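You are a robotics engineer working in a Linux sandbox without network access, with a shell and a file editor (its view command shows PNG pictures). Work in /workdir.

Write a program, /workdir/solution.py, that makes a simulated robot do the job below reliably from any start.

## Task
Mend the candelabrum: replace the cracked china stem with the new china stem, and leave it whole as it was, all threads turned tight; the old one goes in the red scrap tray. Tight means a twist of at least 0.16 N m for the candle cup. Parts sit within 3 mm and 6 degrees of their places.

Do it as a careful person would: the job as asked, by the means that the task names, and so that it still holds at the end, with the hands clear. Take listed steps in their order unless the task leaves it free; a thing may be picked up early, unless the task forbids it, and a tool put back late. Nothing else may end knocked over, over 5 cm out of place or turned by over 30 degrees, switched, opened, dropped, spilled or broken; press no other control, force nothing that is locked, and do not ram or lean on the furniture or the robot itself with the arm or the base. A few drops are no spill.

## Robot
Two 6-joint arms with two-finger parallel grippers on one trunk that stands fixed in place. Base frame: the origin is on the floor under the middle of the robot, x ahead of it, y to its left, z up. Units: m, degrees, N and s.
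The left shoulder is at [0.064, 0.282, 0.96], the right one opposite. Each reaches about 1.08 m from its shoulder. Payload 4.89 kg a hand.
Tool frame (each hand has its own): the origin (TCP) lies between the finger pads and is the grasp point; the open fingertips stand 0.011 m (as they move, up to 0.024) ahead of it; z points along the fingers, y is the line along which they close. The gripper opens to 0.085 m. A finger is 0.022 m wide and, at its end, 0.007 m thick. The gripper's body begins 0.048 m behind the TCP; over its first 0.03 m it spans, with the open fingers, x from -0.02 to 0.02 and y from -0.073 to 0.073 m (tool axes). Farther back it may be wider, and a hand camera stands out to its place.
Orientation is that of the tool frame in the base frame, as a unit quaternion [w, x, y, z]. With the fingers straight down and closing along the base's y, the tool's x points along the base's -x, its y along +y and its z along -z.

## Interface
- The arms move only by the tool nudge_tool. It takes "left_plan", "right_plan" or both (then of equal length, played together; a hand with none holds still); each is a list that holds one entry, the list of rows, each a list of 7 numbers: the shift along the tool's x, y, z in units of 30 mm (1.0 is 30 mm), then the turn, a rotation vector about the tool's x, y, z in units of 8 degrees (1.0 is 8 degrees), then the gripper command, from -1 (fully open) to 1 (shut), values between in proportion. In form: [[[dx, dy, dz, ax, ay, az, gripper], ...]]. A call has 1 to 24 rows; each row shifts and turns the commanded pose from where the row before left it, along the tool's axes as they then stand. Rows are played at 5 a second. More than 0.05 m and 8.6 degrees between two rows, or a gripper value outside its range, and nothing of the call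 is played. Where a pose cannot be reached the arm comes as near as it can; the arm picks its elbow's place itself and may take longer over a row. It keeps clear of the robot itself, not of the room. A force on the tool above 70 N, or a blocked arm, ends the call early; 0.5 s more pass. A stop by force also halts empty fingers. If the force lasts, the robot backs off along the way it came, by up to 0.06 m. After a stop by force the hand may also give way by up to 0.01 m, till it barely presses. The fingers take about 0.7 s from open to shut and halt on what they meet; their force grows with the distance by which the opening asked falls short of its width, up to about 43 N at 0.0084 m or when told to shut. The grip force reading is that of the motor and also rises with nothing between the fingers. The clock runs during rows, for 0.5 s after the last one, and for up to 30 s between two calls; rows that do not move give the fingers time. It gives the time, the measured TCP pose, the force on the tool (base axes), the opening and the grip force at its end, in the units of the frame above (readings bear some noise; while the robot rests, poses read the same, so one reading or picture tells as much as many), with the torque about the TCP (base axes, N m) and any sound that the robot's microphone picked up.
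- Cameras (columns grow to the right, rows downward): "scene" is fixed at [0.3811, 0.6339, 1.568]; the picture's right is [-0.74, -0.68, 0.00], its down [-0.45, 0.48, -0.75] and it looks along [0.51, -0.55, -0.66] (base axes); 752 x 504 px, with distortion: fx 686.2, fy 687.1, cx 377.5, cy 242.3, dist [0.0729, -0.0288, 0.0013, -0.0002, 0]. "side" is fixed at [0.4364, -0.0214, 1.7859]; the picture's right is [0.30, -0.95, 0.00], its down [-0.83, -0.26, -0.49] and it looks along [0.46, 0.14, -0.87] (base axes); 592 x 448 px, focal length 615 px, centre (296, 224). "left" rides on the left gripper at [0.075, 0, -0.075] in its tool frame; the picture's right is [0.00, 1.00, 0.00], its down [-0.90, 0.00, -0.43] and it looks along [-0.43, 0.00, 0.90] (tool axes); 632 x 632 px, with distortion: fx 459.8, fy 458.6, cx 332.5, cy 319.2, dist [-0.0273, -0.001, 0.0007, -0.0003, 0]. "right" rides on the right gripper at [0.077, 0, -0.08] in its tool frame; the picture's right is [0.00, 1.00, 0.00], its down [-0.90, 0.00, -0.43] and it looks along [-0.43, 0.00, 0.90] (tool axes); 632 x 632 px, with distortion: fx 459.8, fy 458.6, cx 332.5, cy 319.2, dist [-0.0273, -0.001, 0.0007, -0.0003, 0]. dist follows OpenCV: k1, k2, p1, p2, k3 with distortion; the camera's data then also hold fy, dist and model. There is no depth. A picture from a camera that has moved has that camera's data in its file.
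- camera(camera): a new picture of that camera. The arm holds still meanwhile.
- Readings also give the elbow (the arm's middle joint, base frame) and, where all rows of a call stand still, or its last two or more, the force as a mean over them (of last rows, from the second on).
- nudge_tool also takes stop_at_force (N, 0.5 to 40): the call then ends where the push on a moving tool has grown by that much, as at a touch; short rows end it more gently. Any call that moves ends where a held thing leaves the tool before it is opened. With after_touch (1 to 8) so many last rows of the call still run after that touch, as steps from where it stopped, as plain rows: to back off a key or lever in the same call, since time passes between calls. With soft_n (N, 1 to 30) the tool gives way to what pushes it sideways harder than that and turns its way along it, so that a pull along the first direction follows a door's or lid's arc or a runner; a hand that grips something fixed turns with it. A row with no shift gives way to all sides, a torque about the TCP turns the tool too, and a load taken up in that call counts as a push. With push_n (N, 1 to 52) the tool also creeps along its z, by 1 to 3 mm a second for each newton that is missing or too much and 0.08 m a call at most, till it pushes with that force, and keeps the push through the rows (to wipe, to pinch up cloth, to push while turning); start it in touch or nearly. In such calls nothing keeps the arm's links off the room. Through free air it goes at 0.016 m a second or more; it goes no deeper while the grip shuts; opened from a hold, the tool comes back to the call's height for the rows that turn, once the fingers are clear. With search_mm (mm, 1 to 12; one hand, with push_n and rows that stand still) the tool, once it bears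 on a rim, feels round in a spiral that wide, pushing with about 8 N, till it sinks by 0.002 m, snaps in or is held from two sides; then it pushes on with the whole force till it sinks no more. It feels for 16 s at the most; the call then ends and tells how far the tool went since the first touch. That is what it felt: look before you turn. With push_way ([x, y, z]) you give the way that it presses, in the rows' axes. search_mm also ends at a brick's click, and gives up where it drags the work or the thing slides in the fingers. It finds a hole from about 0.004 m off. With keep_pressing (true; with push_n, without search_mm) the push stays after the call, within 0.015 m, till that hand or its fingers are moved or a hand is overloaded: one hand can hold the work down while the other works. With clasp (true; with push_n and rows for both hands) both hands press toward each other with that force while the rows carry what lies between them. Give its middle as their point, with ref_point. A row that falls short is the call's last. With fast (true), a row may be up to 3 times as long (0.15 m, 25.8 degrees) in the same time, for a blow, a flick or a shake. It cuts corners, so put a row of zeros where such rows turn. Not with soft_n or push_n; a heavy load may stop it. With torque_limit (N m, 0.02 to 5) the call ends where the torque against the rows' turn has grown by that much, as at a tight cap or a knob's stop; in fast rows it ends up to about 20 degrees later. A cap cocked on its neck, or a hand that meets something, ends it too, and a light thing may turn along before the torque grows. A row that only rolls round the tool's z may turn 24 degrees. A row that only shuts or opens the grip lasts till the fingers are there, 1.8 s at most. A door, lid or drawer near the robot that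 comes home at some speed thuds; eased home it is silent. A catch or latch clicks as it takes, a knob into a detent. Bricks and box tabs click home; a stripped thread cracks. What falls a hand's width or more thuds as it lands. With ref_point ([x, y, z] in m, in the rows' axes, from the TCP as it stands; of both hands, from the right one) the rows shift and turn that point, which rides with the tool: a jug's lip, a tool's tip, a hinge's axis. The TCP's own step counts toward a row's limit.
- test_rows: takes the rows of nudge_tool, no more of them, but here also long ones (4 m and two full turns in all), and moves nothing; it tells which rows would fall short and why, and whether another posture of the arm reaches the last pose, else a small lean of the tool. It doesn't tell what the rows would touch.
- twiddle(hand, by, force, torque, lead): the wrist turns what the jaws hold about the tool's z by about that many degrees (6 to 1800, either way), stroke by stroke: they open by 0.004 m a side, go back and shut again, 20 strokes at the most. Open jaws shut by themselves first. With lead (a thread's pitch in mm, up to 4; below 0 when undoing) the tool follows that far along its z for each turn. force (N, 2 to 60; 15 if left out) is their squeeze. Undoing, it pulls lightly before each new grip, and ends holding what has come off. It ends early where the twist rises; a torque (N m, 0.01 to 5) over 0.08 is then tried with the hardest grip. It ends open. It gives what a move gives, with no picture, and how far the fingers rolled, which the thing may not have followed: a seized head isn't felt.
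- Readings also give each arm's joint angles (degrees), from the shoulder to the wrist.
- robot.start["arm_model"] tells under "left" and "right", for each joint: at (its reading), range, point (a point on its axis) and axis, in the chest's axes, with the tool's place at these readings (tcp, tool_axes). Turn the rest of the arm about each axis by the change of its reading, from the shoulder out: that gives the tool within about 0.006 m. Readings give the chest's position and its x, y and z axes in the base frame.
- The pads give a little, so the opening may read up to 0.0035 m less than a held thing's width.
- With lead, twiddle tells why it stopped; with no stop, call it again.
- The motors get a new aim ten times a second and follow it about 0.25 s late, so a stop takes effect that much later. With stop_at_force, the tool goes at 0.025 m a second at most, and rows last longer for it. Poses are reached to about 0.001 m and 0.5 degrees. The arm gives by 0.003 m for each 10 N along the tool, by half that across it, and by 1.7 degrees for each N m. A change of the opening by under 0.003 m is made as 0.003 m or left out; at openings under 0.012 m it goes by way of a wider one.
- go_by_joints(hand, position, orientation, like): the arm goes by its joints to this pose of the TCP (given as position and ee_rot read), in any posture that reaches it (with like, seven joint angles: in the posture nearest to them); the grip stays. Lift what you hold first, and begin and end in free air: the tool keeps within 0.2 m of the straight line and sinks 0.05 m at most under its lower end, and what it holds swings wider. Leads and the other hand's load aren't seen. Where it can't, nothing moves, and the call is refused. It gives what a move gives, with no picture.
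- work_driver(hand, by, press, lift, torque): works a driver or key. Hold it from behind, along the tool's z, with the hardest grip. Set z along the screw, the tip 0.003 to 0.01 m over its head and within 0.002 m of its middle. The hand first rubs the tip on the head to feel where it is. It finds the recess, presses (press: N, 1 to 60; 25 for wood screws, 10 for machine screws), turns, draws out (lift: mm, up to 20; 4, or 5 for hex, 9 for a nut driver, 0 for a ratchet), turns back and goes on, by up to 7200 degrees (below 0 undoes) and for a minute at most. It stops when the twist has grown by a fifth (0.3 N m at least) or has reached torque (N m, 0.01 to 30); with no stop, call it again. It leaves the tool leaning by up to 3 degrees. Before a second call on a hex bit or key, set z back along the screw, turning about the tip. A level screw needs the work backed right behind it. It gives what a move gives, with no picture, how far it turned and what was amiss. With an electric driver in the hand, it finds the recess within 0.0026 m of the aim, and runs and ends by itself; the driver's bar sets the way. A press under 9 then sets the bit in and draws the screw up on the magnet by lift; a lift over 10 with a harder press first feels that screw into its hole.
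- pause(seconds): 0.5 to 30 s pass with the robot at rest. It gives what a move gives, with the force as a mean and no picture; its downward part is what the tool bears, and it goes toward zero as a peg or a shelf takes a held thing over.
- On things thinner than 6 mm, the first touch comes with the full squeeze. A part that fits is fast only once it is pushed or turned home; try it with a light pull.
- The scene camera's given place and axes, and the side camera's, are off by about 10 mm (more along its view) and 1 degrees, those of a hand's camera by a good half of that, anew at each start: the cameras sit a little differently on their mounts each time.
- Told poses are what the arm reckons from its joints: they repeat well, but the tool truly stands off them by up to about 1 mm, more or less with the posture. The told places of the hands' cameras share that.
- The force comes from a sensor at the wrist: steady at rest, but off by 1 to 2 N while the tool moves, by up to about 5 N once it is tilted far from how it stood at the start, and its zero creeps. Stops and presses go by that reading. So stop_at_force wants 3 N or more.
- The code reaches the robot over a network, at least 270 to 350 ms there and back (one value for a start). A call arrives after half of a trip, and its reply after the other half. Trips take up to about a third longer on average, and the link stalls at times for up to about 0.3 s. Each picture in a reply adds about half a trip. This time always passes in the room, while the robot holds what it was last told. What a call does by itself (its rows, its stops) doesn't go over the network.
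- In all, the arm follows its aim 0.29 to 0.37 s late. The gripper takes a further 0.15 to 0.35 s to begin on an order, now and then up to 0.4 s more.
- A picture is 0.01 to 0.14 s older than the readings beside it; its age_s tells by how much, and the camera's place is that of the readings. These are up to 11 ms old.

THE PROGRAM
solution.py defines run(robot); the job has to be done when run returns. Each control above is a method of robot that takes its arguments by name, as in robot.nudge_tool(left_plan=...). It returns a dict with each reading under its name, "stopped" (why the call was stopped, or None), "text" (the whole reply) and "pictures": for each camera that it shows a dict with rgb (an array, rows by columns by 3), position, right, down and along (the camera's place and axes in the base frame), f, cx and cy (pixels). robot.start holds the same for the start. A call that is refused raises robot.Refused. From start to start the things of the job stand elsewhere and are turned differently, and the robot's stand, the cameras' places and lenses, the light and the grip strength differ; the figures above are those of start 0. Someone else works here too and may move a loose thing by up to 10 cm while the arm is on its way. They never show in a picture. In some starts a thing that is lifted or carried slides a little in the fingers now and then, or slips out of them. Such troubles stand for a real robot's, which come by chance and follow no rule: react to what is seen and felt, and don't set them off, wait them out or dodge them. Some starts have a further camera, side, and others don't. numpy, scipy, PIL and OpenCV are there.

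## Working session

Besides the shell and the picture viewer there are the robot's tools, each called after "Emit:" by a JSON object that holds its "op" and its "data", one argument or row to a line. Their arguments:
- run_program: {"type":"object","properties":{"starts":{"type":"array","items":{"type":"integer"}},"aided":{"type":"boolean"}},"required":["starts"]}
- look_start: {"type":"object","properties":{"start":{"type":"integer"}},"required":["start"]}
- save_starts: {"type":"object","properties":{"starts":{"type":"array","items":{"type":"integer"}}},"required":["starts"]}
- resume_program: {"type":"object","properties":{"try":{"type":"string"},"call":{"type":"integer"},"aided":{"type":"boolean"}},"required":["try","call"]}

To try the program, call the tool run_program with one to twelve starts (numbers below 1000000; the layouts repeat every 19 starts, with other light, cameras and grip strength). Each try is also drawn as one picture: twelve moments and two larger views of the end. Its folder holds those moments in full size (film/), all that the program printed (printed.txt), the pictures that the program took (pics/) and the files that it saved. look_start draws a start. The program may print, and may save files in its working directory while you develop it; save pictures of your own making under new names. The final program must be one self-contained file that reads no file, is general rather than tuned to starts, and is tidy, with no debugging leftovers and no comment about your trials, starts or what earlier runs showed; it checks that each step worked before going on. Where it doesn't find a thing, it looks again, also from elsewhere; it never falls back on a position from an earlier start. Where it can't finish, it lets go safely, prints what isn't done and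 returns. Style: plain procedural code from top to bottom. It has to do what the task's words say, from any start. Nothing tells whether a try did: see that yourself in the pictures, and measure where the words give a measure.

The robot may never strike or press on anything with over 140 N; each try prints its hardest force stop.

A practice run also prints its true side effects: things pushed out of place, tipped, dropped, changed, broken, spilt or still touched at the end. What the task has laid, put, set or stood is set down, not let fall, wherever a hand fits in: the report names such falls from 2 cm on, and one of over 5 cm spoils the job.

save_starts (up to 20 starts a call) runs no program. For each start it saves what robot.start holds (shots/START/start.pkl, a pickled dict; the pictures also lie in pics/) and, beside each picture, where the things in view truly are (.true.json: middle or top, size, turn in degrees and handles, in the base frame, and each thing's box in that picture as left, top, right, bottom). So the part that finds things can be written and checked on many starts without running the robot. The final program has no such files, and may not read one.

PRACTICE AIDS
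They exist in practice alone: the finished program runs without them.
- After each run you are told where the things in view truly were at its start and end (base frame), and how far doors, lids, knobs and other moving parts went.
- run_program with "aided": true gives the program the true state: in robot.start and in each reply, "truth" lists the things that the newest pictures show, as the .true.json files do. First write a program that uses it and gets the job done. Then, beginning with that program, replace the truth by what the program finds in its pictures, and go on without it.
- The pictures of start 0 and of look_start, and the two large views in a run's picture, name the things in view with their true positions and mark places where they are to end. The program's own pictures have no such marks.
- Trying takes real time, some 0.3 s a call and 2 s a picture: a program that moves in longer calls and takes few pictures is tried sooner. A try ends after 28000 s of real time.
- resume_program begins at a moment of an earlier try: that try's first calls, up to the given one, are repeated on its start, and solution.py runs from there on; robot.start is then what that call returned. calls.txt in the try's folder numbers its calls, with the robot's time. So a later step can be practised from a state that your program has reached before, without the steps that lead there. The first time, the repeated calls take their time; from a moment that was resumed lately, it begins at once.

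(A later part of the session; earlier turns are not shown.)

Emit:
{"op": "run_program", "data": {
  "starts": [38,39,40,41,42,43,45,47,49,50],
  "aided": true
}}

```text
start 38: the program ran to its end; ended at 445 s after 198 calls; force stops 0; side effects: none; picture: runs/019_start38/film.png
truly, at the start (base frame, m): marble foot middle [0.857, 0.266, 0.859], turned -122.0 degrees; new china stem middle [0.844, 0.109, 0.809], turned -76.0 degrees; brass collar middle [0.857, 0.266, 0.891], turned -122.0 degrees; brass arm piece middle [0.857, 0.266, 0.927], turned -122.0 degrees; drip pan middle [0.857, 0.266, 0.93], turned -122.0 degrees; candle cup middle [0.857, 0.266, 0.958], turned -122.0 degrees; cracked china stem middle [0.857, 0.266, 0.843], turned -122.0 degrees; red scrap tray top [0.885, -0.074, 0.773], turned 142.0 degrees
truly, at the end (base frame, m): marble foot middle [0.857, 0.266, 0.859], turned -121.0 degrees; new china stem middle [0.857, 0.266, 0.843], turned -65.0 degrees; brass collar middle [0.919, 0.375, 0.777], turned -113.0 degrees; brass arm piece middle [0.87, 0.494, 0.798], turned -180.0 degrees; drip pan middle [0.795, 0.435, 0.776], turned 135.0 degrees; candle cup middle [0.839, 0.394, 0.79], turned 13.0 degrees; cracked china stem middle [0.886, -0.076, 0.813], turned -142.0 degrees; red scrap tray top [0.885, -0.074, 0.773], turned 141.0 degrees
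truly, parts that move: jewelry bath switch turns from 0 (shut) to 50 (open) degrees: -0 at the start, -0 to -0 on the way, -0 at the end; ticket press lever turns from 0 (shut) to 45 (open) degrees: -0 at the start, -0 to -0 on the way, -0 at the end
The collar slipped out of the fingers.
Stopped: there is no room to grip the collar. Not done: the collar is not fitted; the arm piece is not fitted; the drip pan is not fitted; the candle cup is not fitted.
sim 444.9 cpu 28 MB 341 2

start 39: the program ran to its end; ended at 783 s after 352 calls; force stops 0; side effects: none; picture: runs/019_start39/film.png
truly, at the start (base frame, m): marble foot middle [0.741, 0.326, 0.859], turned -122.0 degrees; new china stem middle [0.787, 0.13, 0.809], turned -102.0 degrees; brass collar middle [0.741, 0.326, 0.891], turned -122.0 degrees; brass arm piece middle [0.741, 0.326, 0.927], turned -122.0 degrees; drip pan middle [0.741, 0.326, 0.93], turned -122.0 degrees; candle cup middle [0.741, 0.326, 0.958], turned -122.0 degrees; cracked china stem middle [0.741, 0.326, 0.843], turned -122.0 degrees; red scrap tray top [0.789, -0.045, 0.773], turned -90.0 degrees
truly, at the end (base frame, m): marble foot middle [0.741, 0.327, 0.859], turned -123.0 degrees; new china stem middle [0.741, 0.328, 0.843], turned -88.0 degrees; brass collar middle [0.741, 0.327, 0.891], turned -114.0 degrees; brass arm piece middle [0.741, 0.327, 0.927], turned -123.0 degrees; drip pan middle [0.741, 0.328, 0.93], turned -123.0 degrees; candle cup middle [0.741, 0.327, 0.958], turned 120.0 degrees; cracked china stem middle [0.789, -0.046, 0.813], turned -146.0 degrees; red scrap tray top [0.788, -0.045, 0.773], turned -90.0 degrees; blue felt board middle [0.763, 0.29, 0.773],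 turned -90.0 degrees
truly, parts that move: jewelry bath switch turns from 0 (shut) to 50 (open) degrees: -0 at the start, -0 to -0 on the way, -0 at the end; price dial turns from -100 (shut) to 100 (open) degrees: -100 at the start, -100 to -100 on the way, -100 at the end; jewelry bath lid turns from 0 (shut) to 105 (open) degrees: -0 at the start, -0 to -0 on the way, -0 at the end; bulb test key slides from 0 (shut) to 4 (open) mm: -0 at the start, -0 to -0 on the way, -0 at the end; ticket press lever turns from 0 (shut) to 45 (open) degrees: -0 at the start, -0 to -0 on the way, -0 at the end
The candelabrum is mended and the cracked stem is in the tray.
sim 782.4 cpu 39 MB 343 2

start 40: the program ran to its end; ended at 948 s after 426 calls; force stops 0; side effects: none; picture: runs/019_start40/film.png
truly, at the start (base frame, m): marble foot middle [0.762, 0.204, 0.859], turned -94.0 degrees; new china stem middle [0.712, -0.111, 0.809], turned -105.0 degrees; brass collar middle [0.762, 0.204, 0.891], turned -94.0 degrees; brass arm piece middle [0.762, 0.204, 0.927], turned -94.0 degrees; drip pan middle [0.762, 0.204, 0.93], turned -94.0 degrees; candle cup middle [0.762, 0.204, 0.958], turned -94.0 degrees; cracked china stem middle [0.762, 0.204, 0.843], turned -94.0 degrees; red scrap tray top [0.788, -0.217, 0.773], turned -90.0 degrees; red scrap tray middle [0.788, -0.217, 0.782], turned -90.0 degrees
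truly, at the end (base frame, m): marble foot middle [0.763, 0.204, 0.859], turned -92.0 degrees; new china stem middle [1.034, 0.245, 0.78], turned -77.0 degrees; brass collar middle [0.764, 0.204, 0.891], turned -92.0 degrees; brass arm piece middle [0.764, 0.204, 0.927], turned -92.0 degrees; drip pan middle [0.764, 0.204, 0.93], turned -92.0 degrees; candle cup middle [0.763, 0.204, 0.958], turned 134.0 degrees; cracked china stem middle [0.763, 0.205, 0.843], turned -68.0 degrees; red scrap tray top [0.788, -0.217, 0.773], turned -90.0 degrees
truly, parts that move: ticket press lever turns from 0 (shut) to 45 (open) degrees: -0 at the start, -0 to -0 on the way, -0 at the end; jewelry bath switch turns from 0 (shut) to 50 (open) degrees: -0 at the start, -0 to -0 on the way, -0 at the end; jewelry bath lid turns from 0 (shut) to 105 (open) degrees: -0 at the start, -0 to -0 on the way, -0 at the end; price dial turns from -100 (shut) to 100 (open) degrees: -100 at the start, -100 to -100 on the way, -100 at the end
The arm piece slipped out of the fingers.
The new stem slipped out of the fingers.
The candelabrum is mended and the cracked stem is in the tray.
sim 947.9 cpu 131 MB 341 2

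start 41: the program ran to its end; ended at 496 s after 224 calls; force stops 0; side effects: none; picture: runs/019_start41/film.png
truly, at the start (base frame, m): marble foot middle [0.71, 0.176, 0.859], turned -65.0 degrees; new china stem middle [0.673, -0.019, 0.809], turned 70.0 degrees; brass collar middle [0.71, 0.176, 0.891], turned -65.0 degrees; brass arm piece middle [0.71, 0.176, 0.927], turned -65.0 degrees; drip pan middle [0.71, 0.176, 0.93], turned -65.0 degrees; candle cup middle [0.71, 0.176, 0.958], turned -65.0 degrees; cracked china stem middle [0.71, 0.176, 0.843], turned -65.0 degrees; red scrap tray top [0.75, -0.135, 0.773], turned -90.0 degrees; red scrap tray middle [0.75, -0.135, 0.782], turned -90.0 degrees; blue felt board middle [0.725, 0.2, 0.773], turned -90.0 degrees
truly, at the end (base frame, m): marble foot middle [0.71, 0.175, 0.859], turned -64.0 degrees; new china stem middle [0.71, 0.175, 0.843], turned 90.0 degrees; brass collar middle [0.752, 0.34, 0.777], turned -63.0 degrees; brass arm piece middle [0.724, 0.545, 0.798], turned 0.0 degrees; drip pan middle [0.649, 0.424, 0.776], turned 0.0 degrees; candle cup middle [0.711, 0.425, 0.79], turned 72.0 degrees; cracked china stem middle [0.753, -0.137, 0.813], turned -72.0 degrees; red scrap tray top [0.75, -0.135, 0.773], turned -90.0 degrees; blue felt board middle [0.725, 0.2, 0.773], turned -90.0 degrees
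truly, parts that move: ticket press lever turns from 0 (shut) to 45 (open) degrees: -0 at the start, -0 to -0 on the way, -0 at the end; jewelry bath switch turns from 0 (shut) to 50 (open) degrees: -0 at the start, -0 to -0 on the way, -0 at the end; price dial turns from -100 (shut) to 100 (open) degrees: -100 at the start, -100 to -100 on the way, -100 at the end
The collar slipped out of the fingers.
Stopped: there is no room to grip the collar. Not done: the collar is not fitted; the arm piece is not fitted; the drip pan is not fitted; the candle cup is not fitted.
sim 495.3 cpu 31 MB 341 2

start 42: the program ran to its end; ended at 627 s after 288 calls; force stops 0; side effects: none; picture: runs/019_start42/film.png
truly, at the start (base frame, m): marble foot middle [0.789, 0.239, 0.859], turned -46.0 degrees; new china stem middle [0.905, 0.103, 0.809], turned 149.0 degrees; brass collar middle [0.789, 0.239, 0.891], turned -46.0 degrees; brass arm piece middle [0.789, 0.239, 0.927], turned -46.0 degrees; drip pan middle [0.789, 0.239, 0.93], turned -46.0 degrees; candle cup middle [0.789, 0.239, 0.958], turned -46.0 degrees; cracked china stem middle [0.789, 0.239, 0.843], turned -46.0 degrees; red scrap tray top [0.85, -0.135, 0.773], turned -90.0 degrees
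truly, at the end (base frame, m): marble foot middle [0.789, 0.239, 0.859], turned -46.0 degrees; new china stem middle [0.788, 0.238, 0.843], turned 154.0 degrees; brass collar middle [0.789, 0.238, 0.891], turned -46.0 degrees; brass arm piece middle [0.79, 0.239, 0.927], turned -45.0 degrees; drip pan middle [0.736, 0.309, 0.776], turned -120.0 degrees; candle cup middle [0.809, 0.425, 0.79], turned 89.0 degrees; cracked china stem middle [0.852, -0.136, 0.813], turned -66.0 degrees; red scrap tray top [0.85, -0.135, 0.773], turned -90.0 degrees
truly, parts that move: jewelry bath switch turns from 0 (shut) to 50 (open) degrees: -0 at the start, -0 to -0 on the way, -0 at the end; price dial turns from -100 (shut) to 100 (open) degrees: -100 at the start, -100 to -100 on the way, -100 at the end; ticket press lever turns from 0 (shut) to 45 (open) degrees: -0 at the start, -0 to -0 on the way, -0 at the end
The collar slipped out of the fingers.
The drip pan slipped out of the fingers.
Stopped: there is no room to grip the drip pan. Not done: the drip pan is not fitted; the candle cup is not fitted.
sim 627.0 cpu 39 MB 341 2

start 43: the program ran to its end; ended at 885 s after 390 calls; force stops 0; side effects: none; picture: runs/019_start43/film.png
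truly, at the start (base frame, m): marble foot middle [0.672, 0.121, 0.859], turned -75.0 degrees; new china stem middle [0.802, -0.027, 0.809], turned -172.0 degrees; brass collar middle [0.672, 0.121, 0.891], turned -75.0 degrees; brass arm piece middle [0.672, 0.121, 0.927], turned -75.0 degrees; drip pan middle [0.672, 0.121, 0.93], turned -75.0 degrees; candle cup middle [0.672, 0.121, 0.958], turned -75.0 degrees; cracked china stem middle [0.672, 0.121, 0.843], turned -75.0 degrees; red scrap tray top [0.75, -0.235, 0.773], turned -90.0 degrees
truly, at the end (base frame, m): marble foot middle [0.672, 0.122, 0.859], turned -75.0 degrees; new china stem middle [0.672, 0.122, 0.843], turned -103.0 degrees; brass collar middle [0.672, 0.121, 0.891], turned -68.0 degrees; brass arm piece middle [0.672, 0.122, 0.927], turned -75.0 degrees; drip pan middle [0.672, 0.121, 0.93], turned -75.0 degrees; candle cup middle [0.672, 0.122, 0.958], turned 167.0 degrees; cracked china stem middle [0.751, -0.236, 0.813], turned -98.0 degrees; red scrap tray top [0.75, -0.235, 0.773], turned -90.0 degrees
truly, parts that move: jewelry bath switch turns from 0 (shut) to 50 (open) degrees: -0 at the start, -0 to -0 on the way, -0 at the end; ticket press lever turns from 0 (shut) to 45 (open) degrees: -0 at the start, -0 to -0 on the way, -0 at the end; price dial turns from -100 (shut) to 100 (open) degrees: -100 at the start, -100 to -100 on the way, -100 at the end
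The old stem slipped out of the fingers.
The new stem slipped out of the fingers.
The candelabrum is mended and the cracked stem is in the tray.
sim 884.6 cpu 41 MB 341 2

start 45: the program ran to its end; ended at 476 s after 212 calls; force stops 0; side effects: none; picture: runs/019_start45/film.png
truly, at the start (base frame, m): marble foot middle [0.798, 0.254, 0.859], turned -130.0 degrees; new china stem middle [0.754, -0.002, 0.809], turned -96.0 degrees; brass collar middle [0.798, 0.254, 0.891], turned -130.0 degrees; brass arm piece middle [0.798, 0.254, 0.927], turned -130.0 degrees; drip pan middle [0.798, 0.254, 0.93], turned -130.0 degrees; candle cup middle [0.798, 0.254, 0.958], turned -130.0 degrees; cracked china stem middle [0.798, 0.254, 0.843], turned -130.0 degrees; red scrap tray top [0.847, -0.109, 0.773], turned -89.0 degrees
truly, at the end (base frame, m): marble foot middle [0.798, 0.255, 0.859], turned -130.0 degrees; new china stem middle [0.799, 0.255, 0.843], turned -79.0 degrees; brass collar middle [0.859, 0.441, 0.777], turned -118.0 degrees; brass arm piece middle [0.814, 0.569, 0.798], turned -180.0 degrees; drip pan middle [0.766, 0.367, 0.776], turned 175.0 degrees; candle cup middle [0.801, 0.45, 0.79], turned 7.0 degrees; cracked china stem middle [0.848, -0.11, 0.813], turned -139.0 degrees; red scrap tray top [0.847, -0.109, 0.773], turned -89.0 degrees
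truly, parts that move: ticket press lever turns from 0 (shut) to 45 (open) degrees: -0 at the start, -0 to -0 on the way, -0 at the end; price dial turns from -100 (shut) to 100 (open) degrees: -100 at the start, -100 to -100 on the way, -100 at the end
The drip pan slipped out of the fingers.
The collar slipped out of the fingers.
Stopped: there is no room to grip the collar. Not done: the collar is not fitted; the arm piece is not fitted; the drip pan is not fitted; the candle cup is not fitted.
sim 476.2 cpu 34 MB 341 2

start 47: the program ran to its end; ended at 457 s after 198 calls; force stops 0; side effects: none; picture: runs/019_start47/film.png
truly, at the start (base frame, m): marble foot middle [0.698, 0.261, 0.859], turned -80.0 degrees; new china stem middle [0.612, 0.012, 0.809], turned -11.0 degrees; brass collar middle [0.698, 0.261, 0.891], turned -80.0 degrees; brass arm piece middle [0.698, 0.261, 0.927], turned -80.0 degrees; drip pan middle [0.698, 0.261, 0.93], turned -80.0 degrees; candle cup middle [0.698, 0.261, 0.958], turned -80.0 degrees; cracked china stem middle [0.698, 0.261, 0.843], turned -80.0 degrees; red scrap tray top [0.75, -0.085, 0.773], turned -90.0 degrees; blue felt board middle [0.725, 0.25, 0.773], turned -90.0 degrees
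truly, at the end (base frame, m): marble foot middle [0.698, 0.262, 0.859], turned -80.0 degrees; new china stem middle [0.699, 0.262, 0.843], turned 11.0 degrees; brass collar middle [0.899, 0.451, 0.768], turned -98.0 degrees; brass arm piece middle [0.721, 0.597, 0.798], turned 0.0 degrees; drip pan middle [0.647, 0.475, 0.776], turned 0.0 degrees; candle cup middle [0.709, 0.475, 0.79], turned 57.0 degrees; cracked china stem middle [0.751, -0.084, 0.813], turned -102.0 degrees; red scrap tray top [0.75, -0.085, 0.773], turned -90.0 degrees; blue felt board middle [0.725, 0.25, 0.773], turned -90.0 degrees
truly, parts that move: ticket press lever turns from 0 (shut) to 45 (open) degrees: -0 at the start, -0 to -0 on the way, -0 at the end; jewelry bath switch turns from 0 (shut) to 50 (open) degrees: -0 at the start, -0 to -0 on the way, -0 at the end
The collar slipped out of the fingers.
Stopped: there is no room to grip the collar. Not done: the collar is not fitted; the arm piece is not fitted; the drip pan is not fitted; the candle cup is not fitted.
sim 457.3 cpu 28 MB 341 2

start 49: the program ran to its end; ended at 994 s after 409 calls; force stops 0; side effects: cb cup on the floor; cb cup was dropped, not set down; picture: runs/019_start49/film.png
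truly, at the start (base frame, m): marble foot middle [0.712, 0.262, 0.859], turned -138.0 degrees; new china stem middle [0.698, 0.074, 0.809], turned -77.0 degrees; brass collar middle [0.712, 0.262, 0.891], turned -138.0 degrees; brass arm piece middle [0.712, 0.262, 0.927], turned -138.0 degrees; drip pan middle [0.712, 0.262, 0.93], turned -138.0 degrees; candle cup middle [0.712, 0.262, 0.958], turned -138.0 degrees; cracked china stem middle [0.712, 0.262, 0.843], turned -138.0 degrees; red scrap tray top [0.747, -0.099, 0.773], turned -90.0 degrees
truly, at the end (base frame, m): marble foot middle [0.711, 0.263, 0.859], turned -138.0 degrees; new china stem middle [0.711, 0.263, 0.843], turned -65.0 degrees; brass collar middle [0.712, 0.263, 0.891], turned -138.0 degrees; brass arm piece middle [0.711, 0.263, 0.927], turned -138.0 degrees; drip pan middle [0.712, 0.262, 0.93], turned -138.0 degrees; candle cup middle [-0.063, 0.567, 0.021], turned 79.0 degrees; cracked china stem middle [0.748, -0.1, 0.813], turned -158.0 degrees; red scrap tray top [0.747, -0.099, 0.773], turned -90.0 degrees; blue felt board middle [0.721, 0.236, 0.773], turned -90.0 degrees
truly, parts that move: ticket press lever turns from 0 (shut) to 45 (open) degrees: -0 at the start, -0 to -0 on the way, -0 at the end; jewelry bath switch turns from 0 (shut) to 50 (open) degrees: -0 at the start, -0 to -0 on the way, -0 at the end; price dial turns from -100 (shut) to 100 (open) degrees: -100 at the start, -100 to -100 on the way, -100 at the end
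The drip pan slipped out of the fingers.
The new stem slipped out of the fingers.
The candle cup slipped out of the fingers.
The candle cup slipped out of the fingers.
Stopped: the candle cup was not found. Not done: the candle cup is not fitted.
sim 993.3 cpu 116 MB 341 2

start 50: the program ran to its end; ended at 788 s after 362 calls; force stops 0; side effects: none; picture: runs/019_start50/film.png
truly, at the start (base frame, m): marble foot middle [0.877, 0.117, 0.859], turned -101.0 degrees; new china stem middle [0.763, 0.114, 0.809], turned -52.0 degrees; brass collar middle [0.877, 0.117, 0.891], turned -101.0 degrees; brass arm piece middle [0.877, 0.117, 0.927], turned -101.0 degrees; drip pan middle [0.877, 0.117, 0.93], turned -101.0 degrees; candle cup middle [0.877, 0.117, 0.958], turned -101.0 degrees; cracked china stem middle [0.877, 0.117, 0.843], turned -101.0 degrees; red scrap tray top [0.831, -0.108, 0.773], turned 62.0 degrees
truly, at the end (base frame, m): marble foot middle [0.878, 0.117, 0.859], turned -102.0 degrees; new china stem middle [0.878, 0.117, 0.843], turned -49.0 degrees; brass collar middle [0.879, 0.117, 0.891], turned -102.0 degrees; brass arm piece middle [0.879, 0.118, 0.927], turned -102.0 degrees; drip pan middle [0.879, 0.118, 0.93], turned -102.0 degrees; candle cup middle [0.878, 0.117, 0.958], turned 139.0 degrees; cracked china stem middle [0.833, -0.109, 0.813], turned -113.0 degrees; red scrap tray top [0.831, -0.108, 0.773], turned 62.0 degrees
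truly, parts that move: ticket press lever turns from 0 (shut) to 45 (open) degrees: -0 at the start, -0 to -0 on the way, -0 at the end; price dial turns from -100 (shut) to 100 (open) degrees: -100 at the start, -100 to -100 on the way, -100 at the end; jewelry bath switch turns from 0 (shut) to 50 (open) degrees: -0 at the start, -0 to -0 on the way, -0 at the end; jewelry bath lid turns from 0 (shut) to 105 (open) degrees: -0 at the start, -0 to -0 on the way, -0 at the end
The candelabrum is mended and the cracked stem is in the tray.
sim 788.1 cpu 40 MB 343 2
```

```bash
cd /workdir && ls && wc -l src/* && ls runs | tail -30 && python3 an.py runs/019_* 2>&1 | head -150
```

```text
__pycache__
aided1.py
aided2.py
an.py
build.sh
cal.pkl
cal.py
chk.py
crop.py
e1.py
e2.py
ed.py
ex.py
fitprof.py
geo.py
lg.sh
lib0.py
mont.py
off.py
pics
prof.py
runs
sec.pkl
sh.sh
shots
solution.py
src
src_015
start0
summ.py
t1.py
t2.py
t3.py
t4.py
t5.py
t6.py
t7.py
t8.py
v
x1.py
  128 src/a_head.py
  267 src/b_vision.py
  163 src/c_arm.py
  296 src/d_find.py
  444 src/e_job.py
   77 src/z_dev.py
 1375 total
011_start5
011_start6
012_start6
013_start12
013_start5
013_start6
014_start6
015_start19
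015_start21
015_start26
015_start27
015_start28
015_start29
015_start31
015_start33
015_start35
015_start37
016_start31
017_start31
018_start28
019_start38
019_start39
019_start40
019_start41
019_start42
019_start43
019_start45
019_start47
019_start49
019_start50
== runs/019_start38
  140 set_aside collar: DROP collar from [892.3 327.9 969.2] yaw -0.1 tilt 0.4
  141 set_aside collar: [141] t312.9 4r [915.7 368.4 993. ] y-0.3 p0.3 F[-0.38, 0.98, -0.65] Mz0.0 w0.0445 !! heard: thud
  143 set_aside collar: > take_stock collar
  152 set_aside collar: < find_loose collar  = True [785.8 507.5 769.4] yaw -0.0 tilt 0.0  [-133.2 132.5 0.4] yaw -113.0 tilt 0 0.91
  twist []
== runs/019_start39
  258 fit_on candle cup: < refit [candle cup]  0.012 = False 0.03 [746.4 513.3 769. ] yaw -134.7 tilt 0.0  [-34.6 -54.7 0.5] yaw 14.0 tilt 0
  258 fit_on candle cup: < take = False
  258 fit_on candle cup: > take_stock candle cup
  269 fit_on candle cup: < refit [candle cup]  0.012 = False 0.06 [746.4 513.3 769. ] yaw -134.7 tilt 0.0  [-34.6 -54.7 0.5] yaw 14.0 tilt 0
  269 fit_on candle cup: < find_loose candle cup  = True [781.1 567.8 768.7] yaw -0.0 tilt 0.0  [ 0.1 -0.2 0.2] yaw 14.0 tilt 0 0.75
  twist [0.33, 0.39, 0.43]
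== runs/019_start40
  114 set_aside arm piece: low < refit [F,collar,arm piece]  0.012 = True 0.48 [762.8 203.6 769.2] yaw -0.1 tilt 0.0  [-0.2 -0.4 0.2] y
  114 set_aside arm piece: < refit [arm piece]  0.001 = False 0.34 [762.8 203.7 899.3] yaw 86.2 tilt 0.0  [-0.2 -0.3 0.3] yaw -91.0 tilt 0
  114 set_aside arm piece: < take = False
  114 set_aside arm piece: > take_stock arm piece
  125 set_aside arm piece: < find_loose arm piece  = True [762.8 204.1 901.7] yaw 89.0 tilt 1.1  [-0.5 -0.3 2.7] yaw -91.0 tilt 0 0.57 cpu 69
  127 set_aside arm piece: low < refit [arm piece]  0.001 = True 0.54 [763.1 204.3 901.7] yaw 89.3 tilt 1.1  [-0.1 -0.1 2.6] yaw -91.0 tilt 0
  134 set_aside arm piece: DROP arm piece from [762.7 203.9 941.8] yaw 89.0 tilt 0.1
  137 set_aside arm piece: > take_stock arm piece
  148 set_aside arm piece: < find_loose arm piece  = True [762.6 203.1 899.4] yaw 89.0 tilt 0.4  [ 0.4 -0.9 0.4] yaw -91.0 tilt 0 0.71
  174 set_aside collar: low < hold collar = True 0.53 [ 0.6 0.2 24.7] yaw -0.3 tilt 179.8
  199 scrap old stem: slide [48.1, 0.4, 57.3, 139.8] -> [49.9, 0.2, 56.7, 136.8] sc 0.78
  223 fit_on new stem: DROP new stem from [765.3 202.6 968.5] yaw 21.6 tilt 0.2
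  224 fit_on new stem: [224] t511.3 4r [ 767.1 202.7 1042.7] y-17.3 p39.7 F[0.33, -0.63, -1.18] Mz0.05 w0.0368 !! heard: thud, thud
  226 fit_on new stem: > take_stock new stem
  237 fit_on new stem: < find_loose new stem  = False cpu 14
  248 fit_on new stem: < find_loose new stem  = True [ 789.1 -219.3 773.2] yaw -0.0 tilt 0.0  [-244.9 -464.3 33.2] yaw -77.0 tilt 90 0.77
  264 fit_on new stem: slide [46.4, 0.1, 57.8, 140.6] -> [47.3, 0.1, 58.5, 136.8] sc 0.77
  268 fit_on new stem: < lower [758.5 204.9 878.5] yaw -17.3 tilt 136.8 = 0.0968
  269 fit_on new stem: slide [47.3, 0.1, 58.5, 136.8] -> [48.5, 0.3, 56.7, 137.0] sc 0.79
  309 fit_on arm piece: low < refit [F,collar]  0.006 = True 0.51 [762.7 203.8 769.6] yaw 0.3 tilt 0.0  [-0.3 -0.2 0.6] yaw -91.0 ti
  twist [0.29, 0.34, 0.39]
== runs/019_start41
  208 fit_on collar: DROP collar from [758.6 375.4 968.7] yaw 1.0 tilt 0.4
  209 fit_on collar: [209] t462.6 4r [748.2 330.8 992.7] y0.0 p0.4 F[-0.15, -0.17, -0.2] Mz-0.01 w0.0445 !! heard: thud
  211 fit_on collar: > take_stock collar
  222 fit_on collar: < find_loose collar  = True [641.4 563.3 768.6] yaw -0.0 tilt 0.0  [-110.6 223.3 -0.4] yaw -63.0 tilt 0 0.93
  twist [0.01]
== runs/019_start42
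  136 set_aside collar: [136] t297.7 24r [788.2 238.8 926.1] y0.3 p0.5 F[-1.9, 1.7, 5.7] Mz0.05 w0.0075 !! stopped in row 6 (left hand): the held thing left the tool; the commanded pose is now the measured one
  138 set_aside collar: > take_stock collar
  149 set_aside collar: < find_loose collar  = True [788.7 238.3 882.9] yaw -0.0 tilt 0.0  [-0.3 -1.7 -0.1] yaw -46.0 tilt 0 0.73
  272 fit_on drip pan: DROP drip pan from [761.5 353.1 977.4] yaw 28.5 tilt 0.3
  273 fit_on drip pan: [273] t593.7 4r [772.2 306.9 999.2] y-28.6 p0.2 F[-0.63, 0.29, 0.01] Mz0.01 w0.0607 !! heard: thud
  275 fit_on drip pan: > take_stock drip pan
  286 fit_on drip pan: < find_loose drip pan  = True [738. 306.3 769.5] yaw -0.8 tilt 13.1  [ 1. -1.4 0.3] yaw -120.0 tilt 180 0.74
  twist []
== runs/019_start43
  133 set_aside collar: low < hold collar = True 0.54 [-0.1 0.3 24.5] yaw -0.4 tilt 179.7
  157 scrap old stem: DROP old stem from [672. 122.7 932.5] yaw 0.2 tilt 0.2
  160 scrap old stem: > take_stock old stem
  171 scrap old stem: < find_loose old stem  = True [671.1 121.9 803. ] yaw -0.0 tilt 0.0  [ 0.1 -0.1 -0. ] yaw -80.0 tilt 0 0.72
  184 scrap old stem: slide [49.7, 0.4, 54.3, 139.3] -> [47.0, 0.3, 56.5, 140.1] sc 0.77
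  206 fit_on new stem: DROP new stem from [802.3 -25.5 791.7] yaw -0.1 tilt 0.2
  209 fit_on new stem: > take_stock new stem
  220 fit_on new stem: < find_loose new stem  = True [801.6 -26.4 768.9] yaw -0.0 tilt 0.0  [-0.4 0.6 -0.1] yaw -168.0 tilt 0 0.79
  271 fit_on arm piece: low < refit [F,collar]  0.006 = True 0.50 [672.4 122. 769.3] yaw 0.3 tilt 0.0  [ 0.4 -0. 0.3] yaw -75.0 ti
  twist [0.31, 0.39, 0.41]
== runs/019_start45
  99 set_aside drip pan: DROP drip pan from [790.3 277.9 978.9] yaw -5.1 tilt 0.6
  100 set_aside drip pan: [100] t225.9 4r [ 778. 320.7 1000. ] y33.0 p0.4 F[0.15, -0.28, 0.07] Mz0.01 w0.0605 !! heard: thud, thud
  102 set_aside drip pan: > take_stock drip pan
  113 set_aside drip pan: < find_loose drip pan  = True [767.9 366.2 769.7] yaw -0.9 tilt 12.6  [0.7 0.1 0.5] yaw 175.0 tilt 180 0.77
  145 set_aside collar: DROP collar from [852.5 422.7 970.5] yaw 0.2 tilt 0.3
  146 set_aside collar: [146] t328.2 4r [860.3 445.9 971.3] y-0.0 p0.1 F[0.29, -0.39, 0.0] Mz0.02 w0.0447 !! heard: thud
  148 set_aside collar: > take_stock collar
  159 set_aside collar: < find_loose collar  = True [731. 585.1 769. ] yaw -0.0 tilt 0.0  [-128. 144.1 -0. ] yaw -118.0 tilt 0 0.94
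  199 fit_on new stem: < lower [796.3 255. 877.7] yaw -12.3 tilt 138.7 = 0.1296
  202 fit_on new stem: < lower [796.9 255.3 877.7] yaw -12.3 tilt 138.7 = 0.1293
  twist []
== runs/019_start47
  79 set_aside candle cup: slide [-0.2, 0.7, 35.3, 179.8] -> [-0.3, 0.7, 30.7, 179.6] sc 0.85
  119 set_aside arm piece: slide [-1.1, 0.6, 24.2, 179.8] -> [-1.0, 0.7, 29.5, 179.9] sc 0.82
  137 set_aside collar: DROP collar from [712.1 309.7 968.8] yaw 0.5 tilt 0.5
  138 set_aside collar: [138] t315.7 4r [727.8 355.6 993.4] y-0.1 p0.2 F[-0.12, -0.08, -0.33] Mz0.0 w0.0444 !! heard: thud, thud
  140 set_aside collar: > take_stock collar
  151 set_aside collar: < find_loose collar  = True [635.5 614. 769.3] yaw -0.0 tilt 0.0  [-263.5 163. 9.3] yaw -98.0 tilt 180 0.95
  158 scrap old stem: low < hold old stem = True 0.51 [47.2 0.4 56.2] yaw -11.5 tilt 140.5
  twist []
== runs/019_start49
  93 set_aside drip pan: [93] t222.6 16r [710.8 263. 961.4] y41.9 p0.1 F[-0.8, -0.2, 0.4] Mz0.02 w0.0137 !! stopped in row 6 (left hand): the held thing left the tool; the commanded pose is now the measured one
  96 set_aside drip pan: > take_stock drip pan
  107 set_aside drip pan: < find_loose drip pan  = True [710.9 263.4 923.2] yaw -0.0 tilt 0.0  [-0.1 0.4 0.2] yaw -137.0 tilt 0 0.73
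  204 fit_on new stem: DROP new stem from [696.8 74.6 920.6] yaw 0.1 tilt 0.6
  207 fit_on new stem: > take_stock new stem
  218 fit_on new stem: < find_loose new stem  = True [697.1 74.2 769. ] yaw -0.0 tilt 0.0  [-0.9 1.2 -0. ] yaw -79.0 tilt 0 0.85
  274 fit_on arm piece: low < refit [F,collar]  0.006 = True 0.55 [711.2 263.6 769.5] yaw 0.1 tilt 0.0  [0.2 0.6 0.5] yaw -138.0 tilt
  314 fit_on candle cup: DROP candle cup from [706.1 461.1 931.7] yaw -135.2 tilt 0.3
  315 fit_on candle cup: [315] t715.2 4r [ 705.6 460.8 1011.2] y-0.0 p0.3 F[-0.09, -0.18, -0.1] Mz-0.01 w0.0394 !! heard: thud
  317 fit_on candle cup: > take_stock candle cup
  328 fit_on candle cup: < find_loose candle cup  = True [709.1 439.8 780.9] yaw 11.4 tilt 85.5  [-0.6 -0.4 -0.5] yaw 7.0 tilt 85 0.74 cpu 9
  337 fit_on candle cup: < well_held = False
  337 fit_on candle cup: < put_on_rod = False
  347 fit_on candle cup: > take_stock candle cup
  359 fit_on candle cup: < find_loose candle cup  = True [724.2 465.3 780.8] yaw -119.6 tilt 86.0  [-0.9 0.1 -0.7] yaw -123.0 tilt 85 0.79 cpu 7
  369 fit_on candle cup: slide [13.5, 0.6, 33.8, 140.6] -> [14.5, 0.6, 34.7, 135.8] sc 0.86
  369 fit_on candle cup: < well_held = False
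  369 fit_on candle cup: < put_on_rod = False
  371 fit_on candle cup: DROP candle cup from [701.7 424.4 974. ] yaw 128.9 tilt 6.7
  372 fit_on candle cup: [372] t868.7 4r [ 694.2 412.3 1011. ] y30.2 p44.3 F[-1.64, -0.23, -0.12] Mz-0.01 w0.0394 !! heard: thud, thud, thud
  374 fit_on candle cup: > take_stock candle cup
  385 fit_on candle cup: < find_loose candle cup  = False cpu 9
  396 fit_on candle cup: < find_loose candle cup  = False cpu 15
  407 fit_on candle cup: < find_loose candle cup  = False cpu 14
  twist [-0.07]
== runs/019_start50
  157 scrap old stem: slide [48.1, 0.8, 57.0, 139.9] -> [49.7, 0.8, 57.2, 135.4] sc 0.78
  181 fit_on new stem: slide [47.6, 0.9, 55.5, 139.7] -> [48.5, 1.1, 55.9, 136.1] sc 0.69
  193 fit_on new stem: < lower [873.3 117.8 877.4] yaw -20.6 tilt 136.1 = 0.1288
  196 fit_on new stem: < lower [873.5 117.6 877.4] yaw -20.6 tilt 136.0 = 0.111
  199 fit_on new stem: < lower [872.6 117.7 877.4] yaw -20.6 tilt 136.1 = 0.1148
  202 fit_on new stem: < lower [873.2 118.6 877.4] yaw -20.6 tilt 136.0 = 0.1136
  205 fit_on new stem: < lower [873.9 117.3 877.4] yaw -20.6 tilt 136.0 = 0.1097
  207 fit_on new stem: < lower [874.1 117.3 877.3] yaw -20.6 tilt 136.1 = 0.1067
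  210 fit_on new stem: < lower [875. 117.1 877.2] yaw -20.6 tilt 136.1 = 0.0932
  213 fit_on new stem: < lower [874.5 117.1 877.1] yaw -20.6 tilt 136.2 = 0.0898
  216 fit_on new stem: < lower [875.4 117.7 877. ] yaw -20.6 tilt 136.2 = 0.0868
  222 fit_on new stem: 2 entries < put_on_rod = True
  253 fit_on arm piece: low < refit [F,collar]  0.006 = True 0.53 [877.6 117.1 769.6] yaw 0.2 tilt 0.0  [0.6 0.1 0.6] yaw -101.0 tilt
  twist [0.32, 0.41, 0.46]
```

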